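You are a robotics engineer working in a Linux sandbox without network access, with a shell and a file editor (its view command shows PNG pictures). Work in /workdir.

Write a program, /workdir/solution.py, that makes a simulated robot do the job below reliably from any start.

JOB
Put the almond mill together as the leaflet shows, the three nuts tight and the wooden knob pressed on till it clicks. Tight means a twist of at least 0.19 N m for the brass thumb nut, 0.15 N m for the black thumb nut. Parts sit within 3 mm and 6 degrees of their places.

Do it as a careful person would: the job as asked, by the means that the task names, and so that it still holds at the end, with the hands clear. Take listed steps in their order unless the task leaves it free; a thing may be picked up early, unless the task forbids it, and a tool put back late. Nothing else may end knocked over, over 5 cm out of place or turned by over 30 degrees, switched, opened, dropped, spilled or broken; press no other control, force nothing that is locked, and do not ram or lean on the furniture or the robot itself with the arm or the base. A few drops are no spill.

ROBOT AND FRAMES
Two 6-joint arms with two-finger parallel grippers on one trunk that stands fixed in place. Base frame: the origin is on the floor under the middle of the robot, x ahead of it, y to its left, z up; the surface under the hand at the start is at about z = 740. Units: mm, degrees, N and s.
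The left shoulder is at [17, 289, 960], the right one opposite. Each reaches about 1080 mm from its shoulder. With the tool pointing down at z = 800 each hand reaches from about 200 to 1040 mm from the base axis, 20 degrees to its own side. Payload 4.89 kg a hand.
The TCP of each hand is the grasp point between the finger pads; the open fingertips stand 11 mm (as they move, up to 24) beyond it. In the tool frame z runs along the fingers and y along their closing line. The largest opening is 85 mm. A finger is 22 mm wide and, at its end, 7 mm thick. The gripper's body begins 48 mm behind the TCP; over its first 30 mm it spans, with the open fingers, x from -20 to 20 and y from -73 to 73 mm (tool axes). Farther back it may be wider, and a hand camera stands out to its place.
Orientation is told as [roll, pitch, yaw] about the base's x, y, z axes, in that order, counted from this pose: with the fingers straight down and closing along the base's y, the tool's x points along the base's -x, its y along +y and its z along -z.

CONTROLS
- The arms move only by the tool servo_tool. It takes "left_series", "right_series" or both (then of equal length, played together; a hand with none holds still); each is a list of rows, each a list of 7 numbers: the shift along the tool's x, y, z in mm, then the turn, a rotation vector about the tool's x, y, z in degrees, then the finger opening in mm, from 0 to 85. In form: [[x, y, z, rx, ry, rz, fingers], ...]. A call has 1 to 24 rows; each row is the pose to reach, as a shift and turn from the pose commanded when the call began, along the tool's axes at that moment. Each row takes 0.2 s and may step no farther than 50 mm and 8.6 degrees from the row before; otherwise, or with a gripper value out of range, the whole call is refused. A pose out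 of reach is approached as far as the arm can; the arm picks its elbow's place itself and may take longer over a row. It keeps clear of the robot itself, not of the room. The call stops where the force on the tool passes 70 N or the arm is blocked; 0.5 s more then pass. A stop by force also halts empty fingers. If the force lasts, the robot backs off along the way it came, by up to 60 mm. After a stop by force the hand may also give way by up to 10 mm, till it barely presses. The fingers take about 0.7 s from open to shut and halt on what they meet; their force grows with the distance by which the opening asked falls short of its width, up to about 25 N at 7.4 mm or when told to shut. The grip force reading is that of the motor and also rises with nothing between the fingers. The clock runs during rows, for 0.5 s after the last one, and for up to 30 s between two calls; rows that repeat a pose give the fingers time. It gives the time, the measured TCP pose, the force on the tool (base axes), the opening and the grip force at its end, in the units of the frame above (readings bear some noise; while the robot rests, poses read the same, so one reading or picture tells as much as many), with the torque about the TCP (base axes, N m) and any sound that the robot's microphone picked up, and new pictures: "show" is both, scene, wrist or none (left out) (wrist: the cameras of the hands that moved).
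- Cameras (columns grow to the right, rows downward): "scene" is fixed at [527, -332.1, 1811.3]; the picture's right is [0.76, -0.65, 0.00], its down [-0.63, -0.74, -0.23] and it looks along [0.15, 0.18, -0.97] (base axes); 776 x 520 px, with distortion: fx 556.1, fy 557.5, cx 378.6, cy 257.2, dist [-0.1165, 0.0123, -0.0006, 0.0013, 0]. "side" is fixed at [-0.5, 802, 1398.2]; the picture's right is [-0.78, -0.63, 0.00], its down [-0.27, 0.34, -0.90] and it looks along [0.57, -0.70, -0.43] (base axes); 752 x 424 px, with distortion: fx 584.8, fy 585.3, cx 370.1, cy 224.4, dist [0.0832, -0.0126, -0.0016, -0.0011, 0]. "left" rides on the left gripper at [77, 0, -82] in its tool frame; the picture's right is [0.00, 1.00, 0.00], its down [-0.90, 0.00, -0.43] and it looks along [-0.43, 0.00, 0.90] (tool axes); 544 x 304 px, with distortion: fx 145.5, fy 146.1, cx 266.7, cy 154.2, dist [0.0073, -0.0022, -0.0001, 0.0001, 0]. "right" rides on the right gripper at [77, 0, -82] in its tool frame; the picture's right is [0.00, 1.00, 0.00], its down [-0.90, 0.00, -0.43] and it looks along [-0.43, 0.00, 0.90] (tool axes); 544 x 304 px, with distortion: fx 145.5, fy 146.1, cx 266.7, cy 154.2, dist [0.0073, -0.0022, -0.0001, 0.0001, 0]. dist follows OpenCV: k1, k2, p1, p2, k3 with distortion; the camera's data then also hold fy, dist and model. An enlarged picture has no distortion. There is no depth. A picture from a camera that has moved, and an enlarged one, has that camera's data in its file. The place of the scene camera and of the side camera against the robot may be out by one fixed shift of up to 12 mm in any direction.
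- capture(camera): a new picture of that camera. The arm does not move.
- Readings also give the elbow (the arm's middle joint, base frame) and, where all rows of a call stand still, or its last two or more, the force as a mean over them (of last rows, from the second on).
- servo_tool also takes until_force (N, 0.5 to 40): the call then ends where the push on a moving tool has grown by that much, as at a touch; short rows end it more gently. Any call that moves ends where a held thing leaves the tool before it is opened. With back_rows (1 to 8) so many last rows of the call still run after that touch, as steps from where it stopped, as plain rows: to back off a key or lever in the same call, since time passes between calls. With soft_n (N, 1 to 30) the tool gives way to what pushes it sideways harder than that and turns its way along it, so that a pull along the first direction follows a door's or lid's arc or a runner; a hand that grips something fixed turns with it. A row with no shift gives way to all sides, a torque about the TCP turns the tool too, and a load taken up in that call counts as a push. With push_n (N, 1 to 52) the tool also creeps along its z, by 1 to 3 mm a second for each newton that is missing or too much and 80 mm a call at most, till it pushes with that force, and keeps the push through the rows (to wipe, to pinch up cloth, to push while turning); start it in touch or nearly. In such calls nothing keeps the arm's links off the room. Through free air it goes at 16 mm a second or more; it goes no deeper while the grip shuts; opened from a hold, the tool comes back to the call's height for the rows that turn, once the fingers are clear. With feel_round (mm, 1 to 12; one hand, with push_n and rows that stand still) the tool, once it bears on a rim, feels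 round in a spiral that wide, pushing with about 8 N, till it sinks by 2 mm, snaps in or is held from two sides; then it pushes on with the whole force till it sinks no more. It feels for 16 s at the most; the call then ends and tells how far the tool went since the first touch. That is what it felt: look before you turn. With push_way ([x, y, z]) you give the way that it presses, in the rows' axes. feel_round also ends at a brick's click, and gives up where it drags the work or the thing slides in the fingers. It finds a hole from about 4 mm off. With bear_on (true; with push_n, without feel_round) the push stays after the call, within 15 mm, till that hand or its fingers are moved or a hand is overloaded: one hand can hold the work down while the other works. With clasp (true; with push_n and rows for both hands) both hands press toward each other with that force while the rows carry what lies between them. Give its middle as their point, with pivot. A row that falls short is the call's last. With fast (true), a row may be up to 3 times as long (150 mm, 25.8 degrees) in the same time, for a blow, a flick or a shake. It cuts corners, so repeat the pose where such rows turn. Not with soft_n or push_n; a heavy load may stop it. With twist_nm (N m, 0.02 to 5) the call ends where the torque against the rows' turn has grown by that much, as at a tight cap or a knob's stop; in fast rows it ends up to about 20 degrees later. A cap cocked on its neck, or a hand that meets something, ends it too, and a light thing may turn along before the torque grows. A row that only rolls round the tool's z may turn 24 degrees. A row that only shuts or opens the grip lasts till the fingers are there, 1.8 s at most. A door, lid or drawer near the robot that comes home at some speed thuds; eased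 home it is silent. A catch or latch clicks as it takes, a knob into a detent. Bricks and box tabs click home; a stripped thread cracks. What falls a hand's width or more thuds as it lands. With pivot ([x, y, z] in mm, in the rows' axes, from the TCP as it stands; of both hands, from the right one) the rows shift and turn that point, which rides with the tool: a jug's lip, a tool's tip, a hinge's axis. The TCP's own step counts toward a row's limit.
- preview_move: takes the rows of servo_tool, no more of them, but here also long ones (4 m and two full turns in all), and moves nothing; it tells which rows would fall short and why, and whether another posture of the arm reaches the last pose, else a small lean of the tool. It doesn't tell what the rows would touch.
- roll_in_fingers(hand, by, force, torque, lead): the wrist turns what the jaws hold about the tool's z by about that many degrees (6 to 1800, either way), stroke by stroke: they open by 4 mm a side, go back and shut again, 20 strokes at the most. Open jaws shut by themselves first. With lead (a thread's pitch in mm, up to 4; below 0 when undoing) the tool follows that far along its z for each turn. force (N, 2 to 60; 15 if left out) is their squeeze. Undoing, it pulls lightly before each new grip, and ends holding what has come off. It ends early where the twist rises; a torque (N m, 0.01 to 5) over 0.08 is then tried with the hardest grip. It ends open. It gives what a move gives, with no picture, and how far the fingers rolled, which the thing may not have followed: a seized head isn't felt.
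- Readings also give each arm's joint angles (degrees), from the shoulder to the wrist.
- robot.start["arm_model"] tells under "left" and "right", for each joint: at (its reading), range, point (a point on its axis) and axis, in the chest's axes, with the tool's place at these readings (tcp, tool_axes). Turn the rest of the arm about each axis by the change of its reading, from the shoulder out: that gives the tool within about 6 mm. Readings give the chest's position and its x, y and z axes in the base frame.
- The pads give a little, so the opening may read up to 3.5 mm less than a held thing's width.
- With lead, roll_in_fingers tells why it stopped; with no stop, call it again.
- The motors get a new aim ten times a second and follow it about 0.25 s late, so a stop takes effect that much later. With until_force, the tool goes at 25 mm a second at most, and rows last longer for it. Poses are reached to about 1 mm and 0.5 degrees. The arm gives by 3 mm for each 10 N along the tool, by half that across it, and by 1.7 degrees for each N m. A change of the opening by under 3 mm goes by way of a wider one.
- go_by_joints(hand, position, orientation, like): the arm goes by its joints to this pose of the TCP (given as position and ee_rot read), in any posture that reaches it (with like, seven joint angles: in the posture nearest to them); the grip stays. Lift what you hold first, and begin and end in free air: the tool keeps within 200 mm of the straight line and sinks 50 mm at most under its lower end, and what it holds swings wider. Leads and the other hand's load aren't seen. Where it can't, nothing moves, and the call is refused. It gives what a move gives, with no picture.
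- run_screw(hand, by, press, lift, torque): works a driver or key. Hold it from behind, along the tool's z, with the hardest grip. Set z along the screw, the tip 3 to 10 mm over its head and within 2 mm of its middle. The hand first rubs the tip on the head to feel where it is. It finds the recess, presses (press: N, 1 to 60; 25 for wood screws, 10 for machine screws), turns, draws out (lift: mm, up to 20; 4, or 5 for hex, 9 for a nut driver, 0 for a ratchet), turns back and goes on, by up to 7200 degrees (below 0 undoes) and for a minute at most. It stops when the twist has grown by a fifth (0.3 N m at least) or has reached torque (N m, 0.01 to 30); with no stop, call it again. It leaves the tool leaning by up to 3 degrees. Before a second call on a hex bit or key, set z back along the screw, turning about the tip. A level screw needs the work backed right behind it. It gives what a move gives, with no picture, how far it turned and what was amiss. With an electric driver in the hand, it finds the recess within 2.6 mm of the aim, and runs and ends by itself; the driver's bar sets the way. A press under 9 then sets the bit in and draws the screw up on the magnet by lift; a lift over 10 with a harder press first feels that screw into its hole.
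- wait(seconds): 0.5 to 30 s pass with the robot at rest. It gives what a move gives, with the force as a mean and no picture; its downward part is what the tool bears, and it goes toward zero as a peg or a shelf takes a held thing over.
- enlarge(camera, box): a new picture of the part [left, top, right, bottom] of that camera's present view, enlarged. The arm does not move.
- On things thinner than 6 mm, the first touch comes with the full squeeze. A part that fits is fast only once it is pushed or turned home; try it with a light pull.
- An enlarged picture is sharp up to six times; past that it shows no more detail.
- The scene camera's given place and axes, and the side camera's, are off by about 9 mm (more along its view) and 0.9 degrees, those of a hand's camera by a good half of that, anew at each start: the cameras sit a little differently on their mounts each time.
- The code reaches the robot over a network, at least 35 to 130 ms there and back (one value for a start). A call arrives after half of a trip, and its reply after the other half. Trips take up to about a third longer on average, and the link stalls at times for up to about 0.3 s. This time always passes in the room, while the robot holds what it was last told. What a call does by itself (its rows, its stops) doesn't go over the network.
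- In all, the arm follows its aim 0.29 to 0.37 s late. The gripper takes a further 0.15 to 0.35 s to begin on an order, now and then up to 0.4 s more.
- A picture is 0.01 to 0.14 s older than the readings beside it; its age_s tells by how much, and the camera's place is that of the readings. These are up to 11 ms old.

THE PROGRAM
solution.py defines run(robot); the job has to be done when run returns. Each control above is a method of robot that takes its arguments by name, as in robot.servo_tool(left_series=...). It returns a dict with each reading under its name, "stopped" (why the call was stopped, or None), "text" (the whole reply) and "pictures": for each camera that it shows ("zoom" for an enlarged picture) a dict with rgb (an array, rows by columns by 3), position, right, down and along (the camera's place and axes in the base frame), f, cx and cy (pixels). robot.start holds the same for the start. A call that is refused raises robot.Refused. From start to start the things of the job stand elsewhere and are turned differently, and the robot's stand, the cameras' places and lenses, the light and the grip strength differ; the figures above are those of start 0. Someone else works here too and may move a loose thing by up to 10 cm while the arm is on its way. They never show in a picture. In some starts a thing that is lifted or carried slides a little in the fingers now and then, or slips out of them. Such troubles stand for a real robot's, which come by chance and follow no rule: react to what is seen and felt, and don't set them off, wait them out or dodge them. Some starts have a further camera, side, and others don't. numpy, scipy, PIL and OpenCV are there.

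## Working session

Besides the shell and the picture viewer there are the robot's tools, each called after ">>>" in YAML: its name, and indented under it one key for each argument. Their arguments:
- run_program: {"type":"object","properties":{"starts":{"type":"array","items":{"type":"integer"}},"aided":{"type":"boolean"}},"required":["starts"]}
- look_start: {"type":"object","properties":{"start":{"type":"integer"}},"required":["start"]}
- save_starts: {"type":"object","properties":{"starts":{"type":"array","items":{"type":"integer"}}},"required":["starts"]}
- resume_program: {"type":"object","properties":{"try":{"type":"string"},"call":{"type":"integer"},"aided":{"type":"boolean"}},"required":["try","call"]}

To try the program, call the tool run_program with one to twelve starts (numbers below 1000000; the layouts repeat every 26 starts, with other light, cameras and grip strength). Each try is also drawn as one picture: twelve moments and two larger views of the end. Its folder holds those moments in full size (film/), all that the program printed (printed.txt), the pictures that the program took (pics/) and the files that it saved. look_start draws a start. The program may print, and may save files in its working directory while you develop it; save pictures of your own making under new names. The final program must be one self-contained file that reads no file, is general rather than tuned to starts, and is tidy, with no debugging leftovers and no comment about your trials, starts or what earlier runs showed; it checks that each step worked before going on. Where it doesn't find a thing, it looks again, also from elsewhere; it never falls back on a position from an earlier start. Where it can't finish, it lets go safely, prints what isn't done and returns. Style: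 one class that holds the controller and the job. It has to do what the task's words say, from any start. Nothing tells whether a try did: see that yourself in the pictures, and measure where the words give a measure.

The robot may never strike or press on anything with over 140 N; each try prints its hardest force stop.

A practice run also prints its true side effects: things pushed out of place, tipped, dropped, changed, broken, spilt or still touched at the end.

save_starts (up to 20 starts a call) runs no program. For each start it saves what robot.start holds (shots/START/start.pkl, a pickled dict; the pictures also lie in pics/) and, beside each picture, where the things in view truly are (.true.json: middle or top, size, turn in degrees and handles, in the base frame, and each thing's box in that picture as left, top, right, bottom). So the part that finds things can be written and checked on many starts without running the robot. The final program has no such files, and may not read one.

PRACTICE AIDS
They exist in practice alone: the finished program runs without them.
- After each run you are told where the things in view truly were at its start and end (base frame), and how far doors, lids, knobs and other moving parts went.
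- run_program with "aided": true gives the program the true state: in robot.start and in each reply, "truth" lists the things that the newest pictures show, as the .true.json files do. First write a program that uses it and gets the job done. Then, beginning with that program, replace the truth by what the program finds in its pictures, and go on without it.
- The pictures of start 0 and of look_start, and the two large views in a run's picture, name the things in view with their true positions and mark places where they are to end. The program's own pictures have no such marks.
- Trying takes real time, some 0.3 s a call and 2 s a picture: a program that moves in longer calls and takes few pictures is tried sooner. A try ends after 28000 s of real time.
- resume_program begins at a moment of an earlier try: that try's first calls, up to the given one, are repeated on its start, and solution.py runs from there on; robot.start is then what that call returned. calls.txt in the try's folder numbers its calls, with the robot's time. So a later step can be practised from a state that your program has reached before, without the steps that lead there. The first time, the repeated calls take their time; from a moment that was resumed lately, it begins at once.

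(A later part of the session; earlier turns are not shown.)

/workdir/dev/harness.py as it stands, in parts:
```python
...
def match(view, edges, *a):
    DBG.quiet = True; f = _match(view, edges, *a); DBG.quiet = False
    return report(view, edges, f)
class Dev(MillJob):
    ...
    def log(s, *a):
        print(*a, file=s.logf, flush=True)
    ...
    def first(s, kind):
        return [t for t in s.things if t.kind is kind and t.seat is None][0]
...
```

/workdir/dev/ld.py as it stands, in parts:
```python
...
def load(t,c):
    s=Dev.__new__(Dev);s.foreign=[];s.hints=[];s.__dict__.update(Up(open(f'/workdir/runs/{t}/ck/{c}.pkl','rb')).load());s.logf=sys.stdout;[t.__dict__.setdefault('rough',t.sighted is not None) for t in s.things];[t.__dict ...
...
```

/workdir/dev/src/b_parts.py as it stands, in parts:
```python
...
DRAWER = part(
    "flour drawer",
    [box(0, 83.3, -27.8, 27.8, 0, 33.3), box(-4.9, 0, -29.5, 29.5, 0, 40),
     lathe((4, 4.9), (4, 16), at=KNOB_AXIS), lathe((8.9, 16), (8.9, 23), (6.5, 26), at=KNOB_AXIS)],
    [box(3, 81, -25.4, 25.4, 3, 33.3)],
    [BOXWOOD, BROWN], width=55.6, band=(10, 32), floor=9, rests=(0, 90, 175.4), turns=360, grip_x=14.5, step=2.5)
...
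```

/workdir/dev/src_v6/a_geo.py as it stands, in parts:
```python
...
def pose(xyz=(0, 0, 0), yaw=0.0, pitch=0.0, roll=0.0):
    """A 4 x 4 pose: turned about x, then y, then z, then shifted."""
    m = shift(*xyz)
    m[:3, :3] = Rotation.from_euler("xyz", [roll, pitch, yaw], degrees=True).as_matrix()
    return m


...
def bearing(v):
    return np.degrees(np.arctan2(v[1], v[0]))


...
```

View /workdir/dev/a.png

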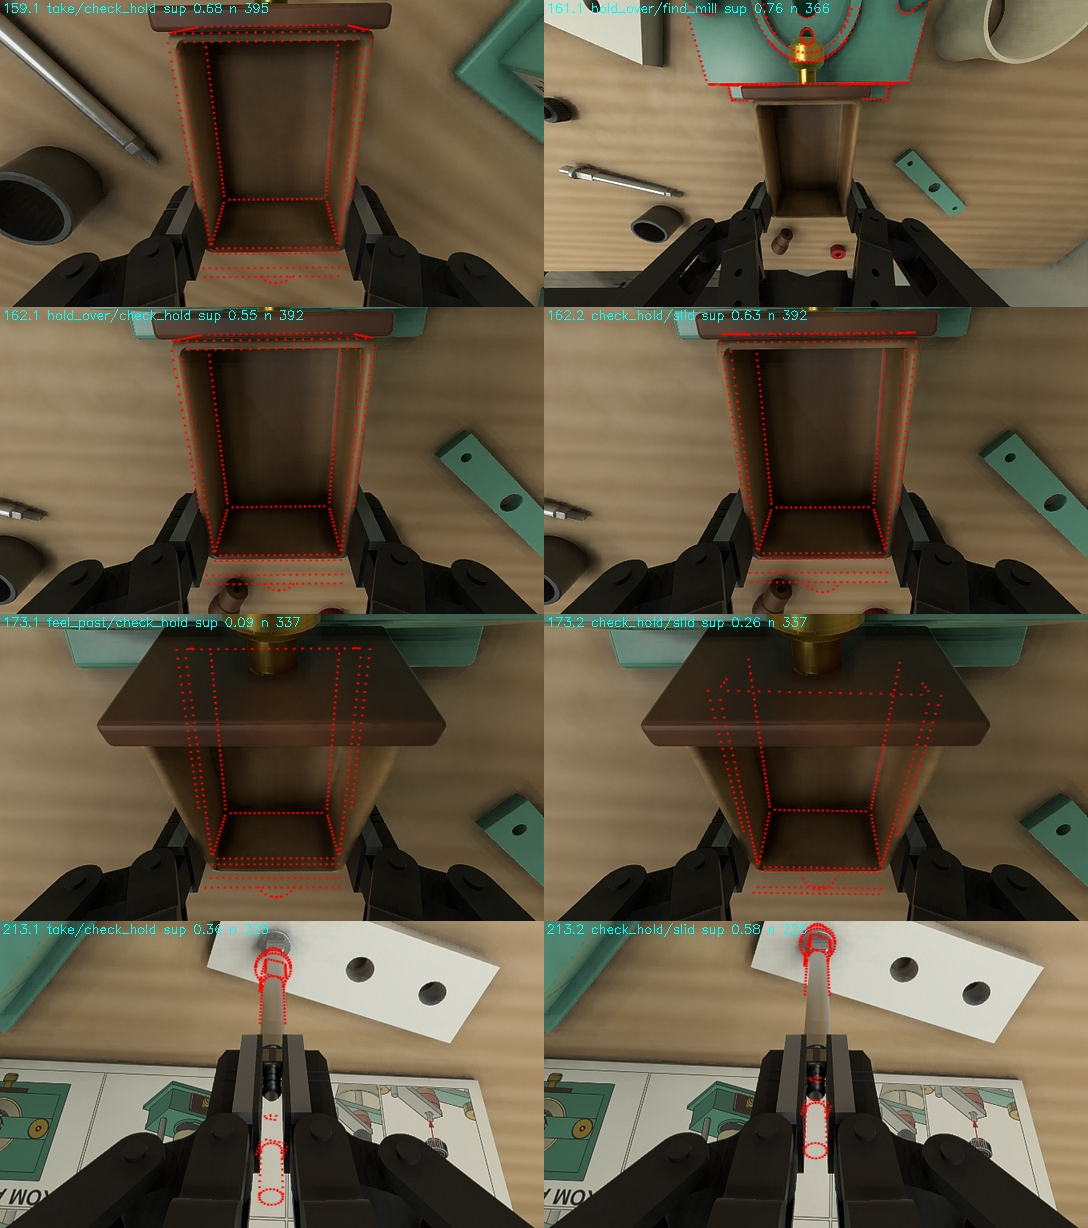

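```bash
cd /workdir/runs; grep -n "survey\b\|^survey" 033_start1/log.txt | grep -v chart | head; sed -n '/^13[0-9] /,/^155 /p' 033_start1/log.txt | grep -v "chart_bench" | cut -c1-200; cd ../dev; python3 - <<'E'
exec(open('/workdir/dev/ld.py').read())
for c in (20,124,133,134,135,136,150,153):
    try:
        s=load('033_start1',c); d=s.first(DRAWER); print(c,d.pose[:3,3],bearing(d.pose[:3,0]),d.rough)
    except Exception as e: print(c,e)
E
```

```text
12:survey ['mill body'] []
13:12 t39 survey/locate_mill/find_body/travel   R [655.8, -184.9, 1059.5] [0.0, 0.1, 0.1] F[0.2, -0.6, 0.4] T[0.0, -0.07, -0.02] w85.2  
14:13 t39 survey/locate_mill/find_body/look enlarge    
17:14 t43 survey/locate_mill/find_body/park/travel   R [270.0, -289.1, 1058.6] [0.0, -0.1, 0.0] F[0.1, 0.1, 1.4] T[-0.01, -0.02, 0.0] w85.2  
18:15 t47 survey/locate_mill/calibrate/views_round_body/travel   L [666.9, -138.7, 975.5] [0.1, 0.1, 74.2] F[0.1, 0.5, -0.8] T[-0.01, 0.05, 0.01] w85.4  
19:16 t47 survey/locate_mill/calibrate/views_round_body/look enlarge    
20:17 t51 survey/locate_mill/calibrate/views_round_body/travel   L [607.3, -112.9, 961.3] [-19.2, -29.8, 0.1] F[-0.3, 0.6, -1.3] T[0.02, -0.01, -0.02] w85.4  
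21:18 t51 survey/locate_mill/calibrate/views_round_body/look enlarge    
22:19 t54 survey/locate_mill/calibrate/views_round_body/travel   L [642.7, -186.9, 976.7] [5.6, -8.2, -71.0] F[0.4, 0.0, -0.6] T[-0.01, -0.01, -0.02] w85.4  
23:20 t54 survey/locate_mill/calibrate/views_round_body/look enlarge    
survey [] []
done finding the parts 135 270
136 t304 t_drawer/slide_drawer_in/make_room_for/set_aside/take/travel   R [508.0, -218.5, 816.5] [0.2, 0.7, 38.4] F[-0.6, 0.1, 0.8] T[-0.01, -0.01, 0.02] w34.6  
137 t304 slide_drawer_in/make_room_for/set_aside/take/find_loose/look enlarge    
  fit 137.1 find_loose/fit_on_level sup 0.93 n 209 [ 0.27  0.25 -0.   -0.21] -> [ 502.46 -223.73  740.22] 37.8
138 t306 drawer/slide_drawer_in/make_room_for/set_aside/take/close_on   R [509.2, -218.6, 795.2] [-0.2, -0.2, 37.8] F[0.2, -0.2, 0.1] T[-0.02, -0.02, 0.03] w34.6  
139 t307 /slide_drawer_in/make_room_for/set_aside/take/close_on/touch  {'until_force': 8} R [508.9, -219.7, 766.6] [-0.3, -0.3, 37.8] F[0.9, -1.3, -0.8] T[0.03, 0.01, 0.02] w34.1  
140 t309 _drawer_in/make_room_for/set_aside/take/close_on/set_fingers   R [508.8, -219.3, 766.5] [0.2, -0.6, 37.8] F[-0.3, 0.8, 0.1] T[0.07, -0.04, -0.03] w22.1  
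141 t310 fit_drawer/slide_drawer_in/make_room_for/set_aside/take   R [508.4, -219.5, 801.3] [0.2, -0.4, 37.8] F[0.1, -0.1, -1.1] T[-0.01, 0.01, 0.02] w22.1  
142 t310 slide_drawer_in/make_room_for/set_aside/take/check_hold/look enlarge    
  fit 142.1 take/check_hold sup 0.94 n 166 [ 0.   -0.01 -0.04 -0.27  0.24  0.  ] -> [ 502.27 -224.15  775.05] 38.0
  fit 142.2 check_hold/slid sup 0.94 n 166 [ 0.54 -0.03 -0.42 -0.44  0.25  0.01] -> [ 502.48 -224.01  774.72] 38.1
  hold mill crank [ 0.    0.02 -0.04  0.   -0.27 -0.24] 0.94 [-0.17  0.01  0.27  0.01 -0.44 -0.25] 0.94 T[-0.19 -0.24 -1.04] yaw 0 tilt 0
143 t312 awer/slide_drawer_in/make_room_for/set_aside/put_down/travel   R [378.9, -289.1, 810.7] [0.1, -0.1, 29.8] F[-0.3, -0.3, -1.7] T[-0.04, 0.02, -0.03] w22.1  
144 t312 e_drawer_in/make_room_for/set_aside/put_down/check_hold/look enlarge    
  fit 144.1 put_down/check_hold sup 0.95 n 165 [ 0.06 -0.01 -0.02 -0.04 -0.01  0.01] -> [ 372.06 -293.    784.5 ] 30.0
  fit 144.2 check_hold/slid sup 0.95 n 165 [ 0.14 -0.04 -0.18  0.03  0.02  0.02] -> [ 371.98 -293.08  784.67] 30.1
  hold mill crank [ 0.06 -0.01 -0.02  0.01 -0.04  0.01] 0.95 [ 0.14 -0.04 -0.18  0.02  0.03 -0.02] 0.95 T[-1.08 -0.09 -1.49] yaw -0 tilt 1
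145 t314 fit_drawer/slide_drawer_in/make_room_for/set_aside/put_down   R [378.3, -291.0, 775.5] [-0.1, -0.5, 29.9] F[-0.5, -0.9, -1.9] T[-0.03, 0.06, 0.01] w22.1  
146 t316 rawer/slide_drawer_in/make_room_for/set_aside/put_down/touch  {'until_force': 4} R [379.8, -290.0, 766.6] [0.0, -0.6, 29.8] F[0.5, 0.1, -0.1] T[0.02, -0.02, 0.0] w22.1 stopped in row 4 (right
147 t317 rawer_in/make_room_for/set_aside/put_down/let_go/set_fingers   R [379.9, -290.0, 766.6] [0.2, -0.1, 29.8] F[-0.4, -0.6, -0.2] T[-0.02, 0.02, -0.01] w28.3  
148 t318 awer/slide_drawer_in/make_room_for/set_aside/put_down/let_go   R [379.2, -290.2, 816.5] [0.1, -0.2, 29.7] F[0.6, 0.1, -0.5] T[-0.01, 0.0, 0.0] w28.3  
149 t320 fit_drawer/slide_drawer_in/fetch/take/park/travel   R [268.7, -288.7, 1059.8] [-0.5, -0.3, 0.0] F[0.0, -0.4, -0.5] T[-0.02, 0.01, -0.02] w28.3  
150 t324 fit_drawer/slide_drawer_in/fetch/take/travel   L [524.4, -42.9, 830.5] [0.1, 0.0, 30.2] F[0.9, 0.2, 0.6] T[0.02, -0.03, 0.0] w67.7  
151 t324 fit_drawer/slide_drawer_in/fetch/take/find_loose/look enlarge    
  fit 151.1 find_loose/fit_on_level sup 0.27 n 448 [-0.09 -0.22 -0.    0.16] -> [539.84 -16.26 740.22] -149.3
  fit 151.2 find_loose/fit_on_level sup 0.65 n 405 [ 0.85 -0.81 -0.    0.85] -> [496.08 -36.46 740.21] 33.0
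  fit 151.3 find_loose/fit_on_level sup 0.64 n 402 [ 0.31  0.13 -0.   -0.07] -> [496.13 -36.51 740.21] 33.1
  fit 151.4 find_loose/fit_on_level sup 0.38 n 208 [ 0.07  0.91  0.   -0.5 ] -> [498.24 -34.9  780.09] 32.9
  fit 151.5 find_loose/fit_on_level sup 0.39 n 418 [-0.3  -0.68  0.   -0.63] -> [542.45  -5.9  740.22] -146.2
  fit 151.6 find_loose/fit_on_level sup 0.27 n 186 [-0.41 -0.02 -0.    0.3 ] -> [527.76 -13.99 780.09] -141.9
  fit 151.7 find_loose/fit_on_level sup 0.31 n 268 [ 0.05  0.15  0.   -0.4 ] -> [511.85 -12.51 780.09] -56.4
  fit 151.8 find_loose/fit_on_level sup 0.42 n 280 [-0.15 -0.2  -0.    1.13] -> [541.14 -14.79 823.51] -149.2
  fit 151.9 find_loose/fit_on_level sup 0.27 n 212 [ 0.02 -0.06 -0.   -0.18] -> [494.06 -17.98 823.52] -57.7
  fit 151.10 find_loose/fit_on_level sup 0.38 n 266 [0.05 0.29 0.   0.25] -> [539.25 -14.38 823.52] -151.9
  fit 151.11 find_loose/fit_leaning sup 0.55 n 312 [ 0.98 -0.26 -0.01 -1.65 -0.09  0.63] -> [507.86 -31.1  743.38] 34.6
  fit 151.12 find_loose/fit_leaning sup 0.64 n 382 [-0.68  1.06  0.28 -0.04  0.36 -1.88] -> [495.9  -36.66 740.5 ] 33.1
  fit 151.13 find_loose/fit_leaning sup 0.54 n 329 [ 0.3  -1.08  0.09 -0.5   0.06  0.84] -> [502.81 -34.24 743.25] 33.8
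  fit 151.14 find_loose/fit_leaning sup 0.53 n 310 [ 0.41  0.13 -0.02 -1.06  0.62  0.76] -> [507.8  -31.22 744.04] 34.8
  fit 151.15 find_loose/fit_leaning sup 0.55 n 310 [ 0.67  0.22 -0.   -1.65 -0.21 -1.23] -> [507.95 -31.13 743.38] 34.7
152 t359 fit_drawer/slide_drawer_in/fetch/take/travel   L [509.2, -31.2, 829.9] [0.1, -0.2, -123.8] F[-0.3, -1.1, 0.1] T[0.03, 0.0, 0.03] w67.7  
153 t360 fit_drawer/slide_drawer_in/fetch/take/travel   L [508.5, -27.8, 830.3] [-0.2, 0.0, -147.0] F[-0.3, 1.1, 0.3] T[-0.06, 0.01, 0.01] w67.7  
154 t360 fit_drawer/slide_drawer_in/fetch/take/find_loose/look enlarge    
  fit 154.1 find_loose/fit_on_level sup 0.67 n 442 [-0.93  0.49 -0.02 -1.13] -> [495.03 -37.4  740.19] 32.9
155 t362 fit_drawer/slide_drawer_in/fetch/take/close_on   L [506.4, -29.0, 804.9] [0.2, 0.1, -146.9] F[-0.6, -0.3, -0.3] T[-0.04, 0.03, -0.01] w67.7  
20 [536.44 -38.89 740.  ] -149.72172407884264 True
124 [535.67 -35.88 740.  ] -149.72172407884264 True
133 [535.67 -35.88 740.  ] -149.72172407884264 True
134 [535.67 -35.88 740.  ] -149.72172407884264 True
135 [535.5  -36.21 740.22] -149.72172407884264 True
136 [535.5  -36.21 740.22] -149.72172407884264 True
150 [535.41 -36.15 740.22] -149.72172407884264 True
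153 [496.08 -36.46 740.21] 33.017401456826796 False
```

```bash
cd /workdir/runs; sed -n '/^32[0-9] /,/^480 /p' 033_start1/log.txt | grep  "^  hold\|^  caught\|^  slid\|travel\|close_on\|  at\|done\|let_go" | cut -c1-210 | head -60; for t in 0 12; do echo; grep  "^  hold mill spin\|^  caught mill spin" 033_start$t/log.txt | cut -c1-200; done
```

```text
321 t649 <lambda>/stack/lower_onto/bring/fetch/take/close_on   L [474.4, 60.1, 792.8] [-0.2, 17.9, -111.4] F[0.6, 0.2, -0.5] T[0.04, 0.0, 0.01] w22.6  
322 t651 <lambda>/stack/lower_onto/bring/fetch/take/close_on/touch  {'until_force': 8} L [473.9, 61.1, 768.0] [0.3, 18.1, -111.8] F[0.0, -0.6, 0.2] T[-0.02, 0.0, -0.04] w22.6  
323 t652 mbda>/stack/lower_onto/bring/fetch/take/close_on/set_fingers   L [473.7, 61.1, 768.0] [0.3, 18.1, -111.8] F[-0.2, 0.2, 0.4] T[0.03, -0.01, 0.02] w10.0  
  hold mill spindle [ 0.06  0.03  0.03  0.07 -0.18  0.02] 0.77 [-0.43 -0.12  5.14 -0.11  0.27 -0.04] 0.89 T[-26.38 -66.22 -15.81] yaw -23 tilt 92
326 t659 <lambda>/stack/lower_onto/bring/hold_over/travel   L [580.1, -79.5, 933.2] [33.5, -49.1, -59.1] F[0.4, 0.6, -0.7] T[-0.03, 0.01, -0.04] w10.0  
327 t661 <lambda>/stack/lower_onto/bring/hold_over/travel   L [643.1, -162.9, 933.0] [0.0, -74.9, -22.3] F[0.3, 0.1, -0.6] T[-0.02, 0.03, 0.03] w10.0  
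  hold mill spindle [-0.15  0.01 -0.02  0.03 -0.14  0.01] 0.67 [ 2.45  0.22  2.74  0.37 -6.46  0.15] 0.96 T[ 3.19 -0.61 -0.93] yaw -3 tilt 7
  slid mill spindle 329 [ 2.45  0.22  2.74  0.37 -6.46  0.15] 0.67 0.96
  caught mill spindle 337 14 [0. 0. 0. 0. 0. 0.] 14.6 [0.7 0.  4.6] T[-1.37  1.34 15.27] yaw -1 tilt 0
  hold mill spindle [ 0.17  0.33 -0.01  0.74 -0.06  0.3 ] 0.95 [ 0.42  0.32 -0.09  0.72 -0.34  0.3 ] 0.94 T[-1.6   0.75  0.67] yaw -2 tilt 0
  caught mill spindle 344 14 [-0.72  0.54  0.    0.    0.    0.  ] 14.8 [-0.8 -0.1  7.4] T[-3.37  1.34 15.27] yaw -1 tilt 0
  hold mill spindle [ 0.19  0.31 -0.01  0.68 -0.01  0.28] 0.96 [ 0.6   0.28 -0.24  0.59 -0.44  0.26] 0.95 T[-1.12  0.54  0.15] yaw -1 tilt 1
  caught mill spindle 353 14 [ 0.72 -0.54  0.    0.    0.    0.  ] 14.5 [ 1.3 -0.4  8.1] T[-0.37  0.34 15.27] yaw -0 tilt 0
  hold mill spindle [-0.01  0.27  0.    0.59 -0.12  0.24] 0.95 [ 0.18  0.22  0.02  0.48 -0.35  0.21] 0.94 T[-0.85  0.24  1.26] yaw -0 tilt 0
  caught mill spindle 362 14 [-0.83 -0.35  0.    0.    0.    0.  ] 14.6 [0.5 0.4 7.6] T[-2.37 -0.66 15.27] yaw 1 tilt 0
  hold mill spindle [ 0.05  0.05  0.    0.04 -0.05  0.03] 0.95 [ 0.04  0.12  0.57  0.15 -0.04  0.08] 0.94 T[-1.14  0.39  1.1 ] yaw 1 tilt 0
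  caught mill spindle 367 14 [ 0.83  0.35 -0.    0.    0.    0.  ] 14.6 [0.7 0.4 5. ] T[-1.37  0.34 15.27] yaw 2 tilt 1
  hold mill spindle [ 0.05  0.05  0.02  0.1  -0.04  0.04] 0.95 [ 0.02 -0.04  0.45 -0.1  -0.02 -0.03] 0.93 T[-1.23  0.52  1.23] yaw 0 tilt 1
  caught mill spindle 375 14 [-0.11 -0.89  0.    0.    0.    0.  ] 14.4 [-0.4  0.7  5. ] T[-1.37 -0.66 15.27] yaw 1 tilt 1
  hold mill spindle [ 0.09 -0.03  0.02  0.    0.14 -0.  ] 0.95 [ 0.17 -0.01 -0.01  0.09  0.08  0.03] 0.96 T[-2.12  0.93  0.84] yaw 1 tilt 1
  caught mill spindle 381 14 [0.11 0.89 0.   0.   0.   0.  ] 14.2 [0.1 0.7 4.3] T[-1.37  1.34 15.27] yaw 1 tilt 1
  hold mill spindle [-0.01  0.04  0.    0.07  0.06  0.03] 0.93 [-0.16 -0.    0.28 -0.04  0.23 -0.  ] 0.93 T[-1.75  0.28  1.29] yaw 1 tilt 1
  caught mill spindle 389 14 [-1.44  1.08  0.    0.    0.    0.  ] 14.4 [-1.  -0.9  4.9] T[-3.37  1.34 15.27] yaw 2 tilt 1
  hold mill spindle [-0.04 -0.02  0.02 -0.01  0.1  -0.  ] 0.93 [-0.19 -0.03  0.3   0.01  0.25  0.  ] 0.93 T[-1.92  0.13  1.3 ] yaw 1 tilt 1
  caught mill spindle 398 14 [ 1.44 -1.08  0.    0.    0.    0.  ] 14.1 [ 0.7 -0.2  7.1] T[ 0.63  0.34 15.27] yaw 2 tilt 1
  hold mill spindle [0.03 0.03 0.03 0.07 0.14 0.03] 0.93 [-1.09  0.02  0.75 -0.    1.42  0.01] 0.94 T[-1.05  0.06  0.47] yaw 1 tilt 2
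  caught mill spindle 407 14 [-1.66 -0.71  0.    0.    0.    0.  ] 14.2 [0.2 1.8 6.9] T[-3.37 -0.66 15.27] yaw 1 tilt 1
  hold mill spindle [0.04 0.   0.02 0.01 0.1  0.01] 0.93 [-0.07 -0.    0.32  0.02  0.19  0.01] 0.92 T[-1.64  1.07  0.45] yaw 1 tilt 2
  caught mill spindle 414 14 [-1.54  0.29  0.    0.    0.    0.  ] 14.2 [0.3 0.7 4.5] T[-3.37  1.34 15.27] yaw 2 tilt 1
  hold mill spindle [-0.07 -0.05  0.02 -0.07  0.08 -0.03] 0.94 [-0.21 -0.04  0.12 -0.02  0.23 -0.01] 0.94 T[-1.34  0.83  1.13] yaw 1 tilt 2
  caught mill spindle 423 14 [ 1.66  0.71 -0.    0.    0.    0.  ] 14.1 [1.  1.3 7.6] T[ 0.63  2.34 15.27] yaw 2 tilt 2
  hold mill spindle [-0.03  0.04  0.02  0.1   0.12  0.04] 0.92 [-0.16  0.03  0.34  0.12  0.27  0.05] 0.92 T[-1.33  0.91  0.6 ] yaw 1 tilt 2
  caught mill spindle 429 14 [ 2.27  1.5  -0.    0.    0.    0.  ] 14.2 [0.3 0.1 8.8] T[-0.37  1.34 15.27] yaw 1 tilt 2
  hold mill spindle [-0.04  0.05  0.02  0.11  0.24  0.04] 0.92 [-1.19  0.04  0.07  0.01  1.58  0.02] 0.94 T[-2.22  0.18  1.57] yaw 1 tilt 2
  caught mill spindle 438 14 [-0.22 -1.79  0.    0.    0.    0.  ] 14.0 [-0.8 -0.2  6.2] T[-2.37 -1.66 15.27] yaw 2 tilt 2
  hold mill spindle [-0.27 -0.05 -0.   -0.09  0.1  -0.04] 0.91 [-1.73 -0.12 -0.18 -0.32  1.86 -0.11] 0.92 T[-1.4   0.52  1.48] yaw 2 tilt 2
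  caught mill spindle 444 14 [0.22 1.79 0.   0.   0.   0.  ] 14.1 [ 0.2 -0.4  8.1] T[-1.37  3.34 15.27] yaw 2 tilt 1
  hold mill spindle [-0.04  0.03  0.03  0.05  0.07  0.02] 0.92 [-0.19  0.02  0.17  0.04  0.23  0.02] 0.94 T[-1.47  0.62  0.74] yaw 2 tilt 2
  at 446 <lambda>/stack/lower_onto/feel_past
448 t785 withdraw/put_back/put_down/travel   L [541.8, -5.5, 844.3] [3.4, 23.5, -28.5] F[0.6, -0.9, -1.6] T[-0.05, -0.01, -0.02] w10.0  
449 t786 withdraw/put_back/put_down/travel   L [559.0, 5.4, 814.7] [3.4, 24.2, -28.9] F[0.3, 0.1, -1.2] T[-0.02, -0.02, 0.0] w10.0  
  hold mill spindle [-0.95  0.14 -0.03  0.29 -0.32  0.11] 0.65 [ 0.36  0.06  3.05  0.17 -5.65  0.05] 0.84 T[ 62.53 -35.73 -22.22] yaw 38 tilt 87
  slid mill spindle 450 [ 0.36  0.06  3.05  0.17 -5.65  0.05] 0.65 0.84
453 t790 withdraw/put_back/put_down/let_go/set_fingers   L [563.3, 4.8, 769.6] [3.3, 29.5, -28.4] F[0.1, 0.2, -0.3] T[-0.01, 0.03, 0.04] w16.6  
454 t792 withdraw/put_back/put_down/let_go   L [563.0, 5.6, 819.9] [3.3, 29.4, -28.4] F[0.1, 1.0, -0.5] T[0.02, 0.02, 0.02] w16.6  
455 t794 withdraw/park/travel   L [268.8, 289.7, 1060.3] [-0.1, -0.2, -0.1] F[0.0, 0.1, -0.6] T[0.03, -0.01, -0.06] w16.6  
465 t821 <lambda>/stack/lower_onto/bring/fetch/take/travel   L [557.4, 4.2, 813.1] [0.2, 18.2, -27.2] F[0.3, 1.1, -0.1] T[-0.02, -0.02, 0.0] w21.5  
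467 t833 <lambda>/stack/lower_onto/bring/fetch/take/close_on   L [559.2, 5.7, 792.0] [-0.3, 17.8, -28.5] F[0.4, 0.2, -0.2] T[-0.04, 0.0, -0.03] w21.5  
468 t834 <lambda>/stack/lower_onto/bring/fetch/take/close_on/touch  {'until_force': 8} L [559.3, 5.4, 768.3] [0.1, 18.1, -28.3] F[-1.1, -0.2, 0.4] T[0.0, -0.02, 0.0] w21.5  
469 t836 mbda>/stack/lower_onto/bring/fetch/take/close_on/set_fingers   L [559.4, 5.5, 768.4] [0.2, 18.1, -28.3] F[0.2, 0.2, 0.6] T[-0.02, -0.04, 0.0] w9.8  
  hold mill spindle [-0.16 -0.01  0.    0.   -0.11 -0.  ] 0.67 [ 0.08 -0.05  0.33  0.04 -0.6  -0.  ] 0.69 T[ 63.06 -33.84 -19.7 ] yaw 5 tilt 92
472 t842 <lambda>/stack/lower_onto/bring/hold_over/travel   L [641.2, -162.3, 934.0] [0.9, -74.7, -22.6] F[-0.1, -0.9, -0.2] T[0.02, 0.04, 0.01] w9.8  
  hold mill spindle [-0.18 -0.03  0.02 -0.04 -0.03 -0.01] 0.75 [-0.33 -0.01  0.96  0.15  0.18  0.03] 0.82 T[ 0.84 -0.79 -0.73] yaw 34 tilt 1

  hold mill spindle [ 0.21  0.03  0.02 -0.04  0.07  1.08] 0.81 [-2.6   0.05  1.54 -0.12  1.46  1.09] 0.8 T[ 0.36 -0.8  -0.19] yaw -2 tilt 0
  hold mill spindle [-0.33  0.06  0.01  0.09 -0.2   0.03] 0.65 [ 2.65  0.04  2.19  0.05 -4.11  0.03] 0.72 T[ 30.43  64.41 -18.9 ] yaw -3 tilt 90
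  hold mill spindle [-0.07  0.04  0.02  0.05 -0.06  0.02] 0.61 [ 1.43  0.13  2.31  0.   -2.01  0.03] 0.74 T[-0.25 -1.51 -0.51] yaw -39 tilt 2
  caught mill spindle 220 14 [0. 0. 0. 0. 0. 0.] 15.7 [0.2 0.7 6.7] T[ 0.86 -1.03 14.07] yaw -39 tilt 3
  hold mill spindle [ 0.1   0.02  0.01 -0.01  0.02  0.  ] 0.69 [ 3.55  0.13  2.22  0.03 -4.28  0.04] 0.76 T[-0.57 -1.28 -1.28] yaw -40 tilt 2
  caught mill spindle 226 14 [-0.72  0.54  0.    0.    0.    0.  ] 15.4 [0.7 0.1 5. ] T[-1.14 -0.03 14.07] yaw -39 tilt 2
  hold mill spindle [-0.03  0.01  0.01 -0.01 -0.01  0.  ] 0.67 [ 3.65  0.13  2.2   0.04 -4.55  0.04] 0.75 T[ 0.77 -1.99 -1.01] yaw -39 tilt 2
  caught mill spindle 232 14 [ 0.72 -0.54  0.    0.    0.    0.  ] 15.3 [-0.1  1.1  5.3] T[ 0.86 -1.03 14.07] yaw -39 tilt 3
  hold mill spindle [ 0.04  0.01  0.01 -0.    0.    0.  ] 0.69 [ 3.57  0.05  2.19 -0.04 -4.37  0.01] 0.75 T[ 0.43 -0.87 -1.22] yaw -39 tilt 3
  caught mill spindle 239 14 [-0.83 -0.35  0.    0.    0.    0.  ] 15.7 [-0.2  0.3  6. ] T[-0.14 -2.03 15.07] yaw -39 tilt 2
  hold mill spindle [ 0.07  0.02  0.02  0.04 -0.02  0.01] 0.69 [ 1.38  0.02  1.57 -0.05 -1.77 -0.  ] 0.79 T[ 0.46 -1.53 -1.26] yaw -39 tilt 2
  caught mill spindle 247 14 [ 0.83  0.35 -0.    0.    0.    0.  ] 15.6 [-0.7  0.4  6.4] T[ 0.86 -1.03 14.07] yaw -38 tilt 2
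  hold mill spindle [-0.03  0.02  0.02  0.04 -0.07  0.01] 0.71 [ 3.53  0.02  2.14 -0.02 -4.43  0.01] 0.78 T[-0.46 -1.83 -1.02] yaw -39 tilt 2
  caught mill spindle 255 14 [-0.11 -0.89  0.    0.    0.    0.  ] 15.5 [1.  0.9 6.9] T[-0.14 -2.03 14.07] yaw -39 tilt 2
  hold mill spindle [ 0.11  0.01  0.02  0.05 -0.04  0.01] 0.7 [ 3.39 -0.04  2.07  0.04 -4.08  0.01] 0.75 T[ 0.99 -1.3  -1.17] yaw -38 tilt 2
  caught mill spindle 261 14 [0.11 0.89 0.   0.   0.   0.  ] 15.5 [-1.5  1.   6.5] T[-0.14 -0.03 14.07] yaw -38 tilt 2
  hold mill spindle [ 0.06  0.    0.02  0.03 -0.09  0.01] 0.72 [ 1.47 -0.04  0.39  0.02 -1.97  0.  ] 0.75 T[-0.96 -0.99 -1.03] yaw -38 tilt 2
  caught mill spindle 266 14 [-0.72  1.45  0.    0.    0.    0.  ] 15.4 [-0.2  0.5  6.3] T[-1.14 -0.03 14.07] yaw -38 tilt 2
  hold mill spindle [ 0.06 -0.01  0.01  0.02 -0.11  0.  ] 0.73 [ 3.29 -0.03  2.06  0.05 -3.96  0.  ] 0.72 T[-0.48 -1.64 -0.89] yaw -38 tilt 2
  caught mill spindle 274 14 [-1.44  1.08  0.    0.    0.    0.  ] 15.3 [-1.   0.4  5. ] T[-2.14 -0.03 15.07] yaw -38 tilt 2
  hold mill spindle [ 0.15  0.01  0.01  0.05 -0.09  0.01] 0.73 [ 1.94 -0.03  6.83 -0.04 -1.95 -0.01] 0.75 T[-0.69 -0.76 -0.96] yaw -38 tilt 1
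  caught mill spindle 282 14 [ 1.44 -1.08  0.    0.    0.    0.  ] 15.2 [-0.7  0.5  7.3] T[ 0.86 -2.03 15.07] yaw -38 tilt 2
  hold mill spindle [ 0.11  0.    0.01  0.02 -0.12  0.  ] 0.73 [ 3.25 -0.02  2.01 -0.   -3.8  -0.  ] 0.73 T[ 0.34 -0.99 -0.93] yaw -38 tilt 1
  caught mill spindle 290 14 [-1.66 -0.71  0.    0.    0.    0.  ] 15.3 [0.3 0.7 7. ] T[-2.14 -1.03 15.07] yaw -38 tilt 1
  hold mill spindle [ 0.11  0.01  0.02  0.04 -0.15  0.01] 0.74 [ 1.72  0.    1.79  0.04 -2.07  0.01] 0.77 T[-0.35 -1.49 -0.17] yaw -37 tilt 1

  hold mill spindle [ 0.08 -0.02 -0.02  0.04  0.3   0.2 ] 0.8 [ 0.74 -0.04 -0.77  0.09  0.13  0.19] 0.81 T[-1.09 -0.55 -0.5 ] yaw -1 tilt 0
  hold mill spindle [ 0.08  0.09  0.04  0.27 -0.06  0.07] 0.91 [ 0.29  0.03  1.01  0.25 -0.55  0.06] 0.91 T[-63.23  32.8  -17.46] yaw 6 tilt 92
  hold mill spindle [-0.06 -0.06  0.01 -0.12 -0.21 -0.03] 0.83 [ 0.19 -0.01  1.6   0.08 -0.48  0.01] 0.89 T[ 0.93  1.55 -0.53] yaw -12 tilt 1
```

```bash
cd /workdir/runs; python3 - <<'E'
import glob,re,collections,numpy as np
d=collections.defaultdict(list)
for f in sorted(glob.glob('0[23][0389]_start*/log.txt')):
    for l in open(f):
        m=re.match(r'  hold (.*?) \[(.*?)\] ([\d.]+) \[(.*?)\] ([\d.]+) (T\[(.*?)\])?',l)
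        if m: d[m[1]].append((max(float(m[3]),float(m[5])),f.split('/')[0],m[7]))
for k,v in d.items():
    s=np.array([x[0] for x in v]); print(k,len(s),np.percentile(s,[1,5,25,50]).round(2),[(x[0],x[1][1:3]+'_'+x[1][9:]) for x in sorted(v,key=lambda x:x[0])[:9]])
E
```

```text
mill hopper 52 [0.86 0.88 0.92 0.94] [(0.85, '33_1'), (0.87, '28_58'), (0.87, '28_89'), (0.88, '20_28'), (0.88, '28_89'), (0.88, '33_12'), (0.89, '30_64'), (0.89, '33_1'), (0.9, '20_28')]
flour drawer 78 [0.19 0.26 0.65 0.72] [(0.17, '33_1'), (0.19, '33_1'), (0.2, '33_1'), (0.24, '33_1'), (0.26, '33_1'), (0.28, '33_1'), (0.28, '33_1'), (0.29, '33_1'), (0.39, '28_43')]
bronze bush 141 [0.72 0.8  0.91 0.96] [(0.61, '20_34'), (0.7, '33_0'), (0.74, '33_0'), (0.78, '20_28'), (0.78, '33_0'), (0.78, '33_0'), (0.79, '20_28'), (0.8, '33_0'), (0.83, '20_28')]
mill spindle 80 [0.56 0.73 0.79 0.82] [(0.5, '33_4'), (0.58, '33_4'), (0.69, '33_1'), (0.72, '33_0'), (0.73, '33_0'), (0.73, '33_0'), (0.74, '33_0'), (0.75, '28_58'), (0.75, '33_0')]
grinding cone 68 [0.38 0.47 0.67 0.74] [(0.37, '20_34'), (0.39, '20_34'), (0.45, '20_26'), (0.46, '20_26'), (0.48, '20_26'), (0.49, '20_26'), (0.56, '20_26'), (0.56, '20_34'), (0.56, '20_34')]
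grinding ring 53 [0.76 0.78 0.84 0.91] [(0.76, '20_26'), (0.76, '20_28'), (0.77, '20_26'), (0.79, '20_30'), (0.79, '33_12'), (0.81, '20_34'), (0.81, '28_45'), (0.81, '30_91'), (0.82, '20_26')]
mill bridge 44 [0.91 0.93 0.95 0.96] [(0.9, '20_31'), (0.92, '20_31'), (0.93, '20_28'), (0.93, '28_45'), (0.94, '20_30'), (0.94, '20_30'), (0.94, '28_40'), (0.94, '30_87'), (0.94, '30_91')]
mill crank 54 [0.8  0.81 0.89 0.94] [(0.79, '30_70'), (0.8, '20_27'), (0.8, '30_53'), (0.81, '28_89'), (0.82, '30_53'), (0.82, '30_53'), (0.82, '30_70'), (0.83, '28_44'), (0.84, '30_70')]
brass thumb nut 115 [0.49 0.49 0.9  0.95] [(0.49, '20_28'), (0.49, '20_28'), (0.49, '20_30'), (0.49, '20_30'), (0.49, '20_30'), (0.49, '20_31'), (0.49, '20_31'), (0.49, '20_34'), (0.51, '20_34')]
red collar 43 [0.7  0.79 0.9  0.93] [(0.67, '20_30'), (0.73, '20_30'), (0.78, '20_28'), (0.84, '33_1'), (0.86, '20_28'), (0.88, '28_44'), (0.88, '33_1'), (0.89, '20_31'), (0.89, '20_34')]
black thumb nut 76 [0.62 0.64 0.9  0.92] [(0.62, '20_30'), (0.62, '20_31'), (0.64, '20_30'), (0.64, '20_30'), (0.64, '20_31'), (0.65, '20_34'), (0.65, '20_34'), (0.66, '20_28'), (0.66, '20_28')]
wooden knob 46 [0.64 0.67 0.78 0.8 ] [(0.63, '20_34'), (0.65, '20_28'), (0.67, '20_31'), (0.67, '20_31'), (0.68, '20_34'), (0.69, '20_30'), (0.71, '20_28'), (0.71, '20_30'), (0.76, '28_43')]
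```

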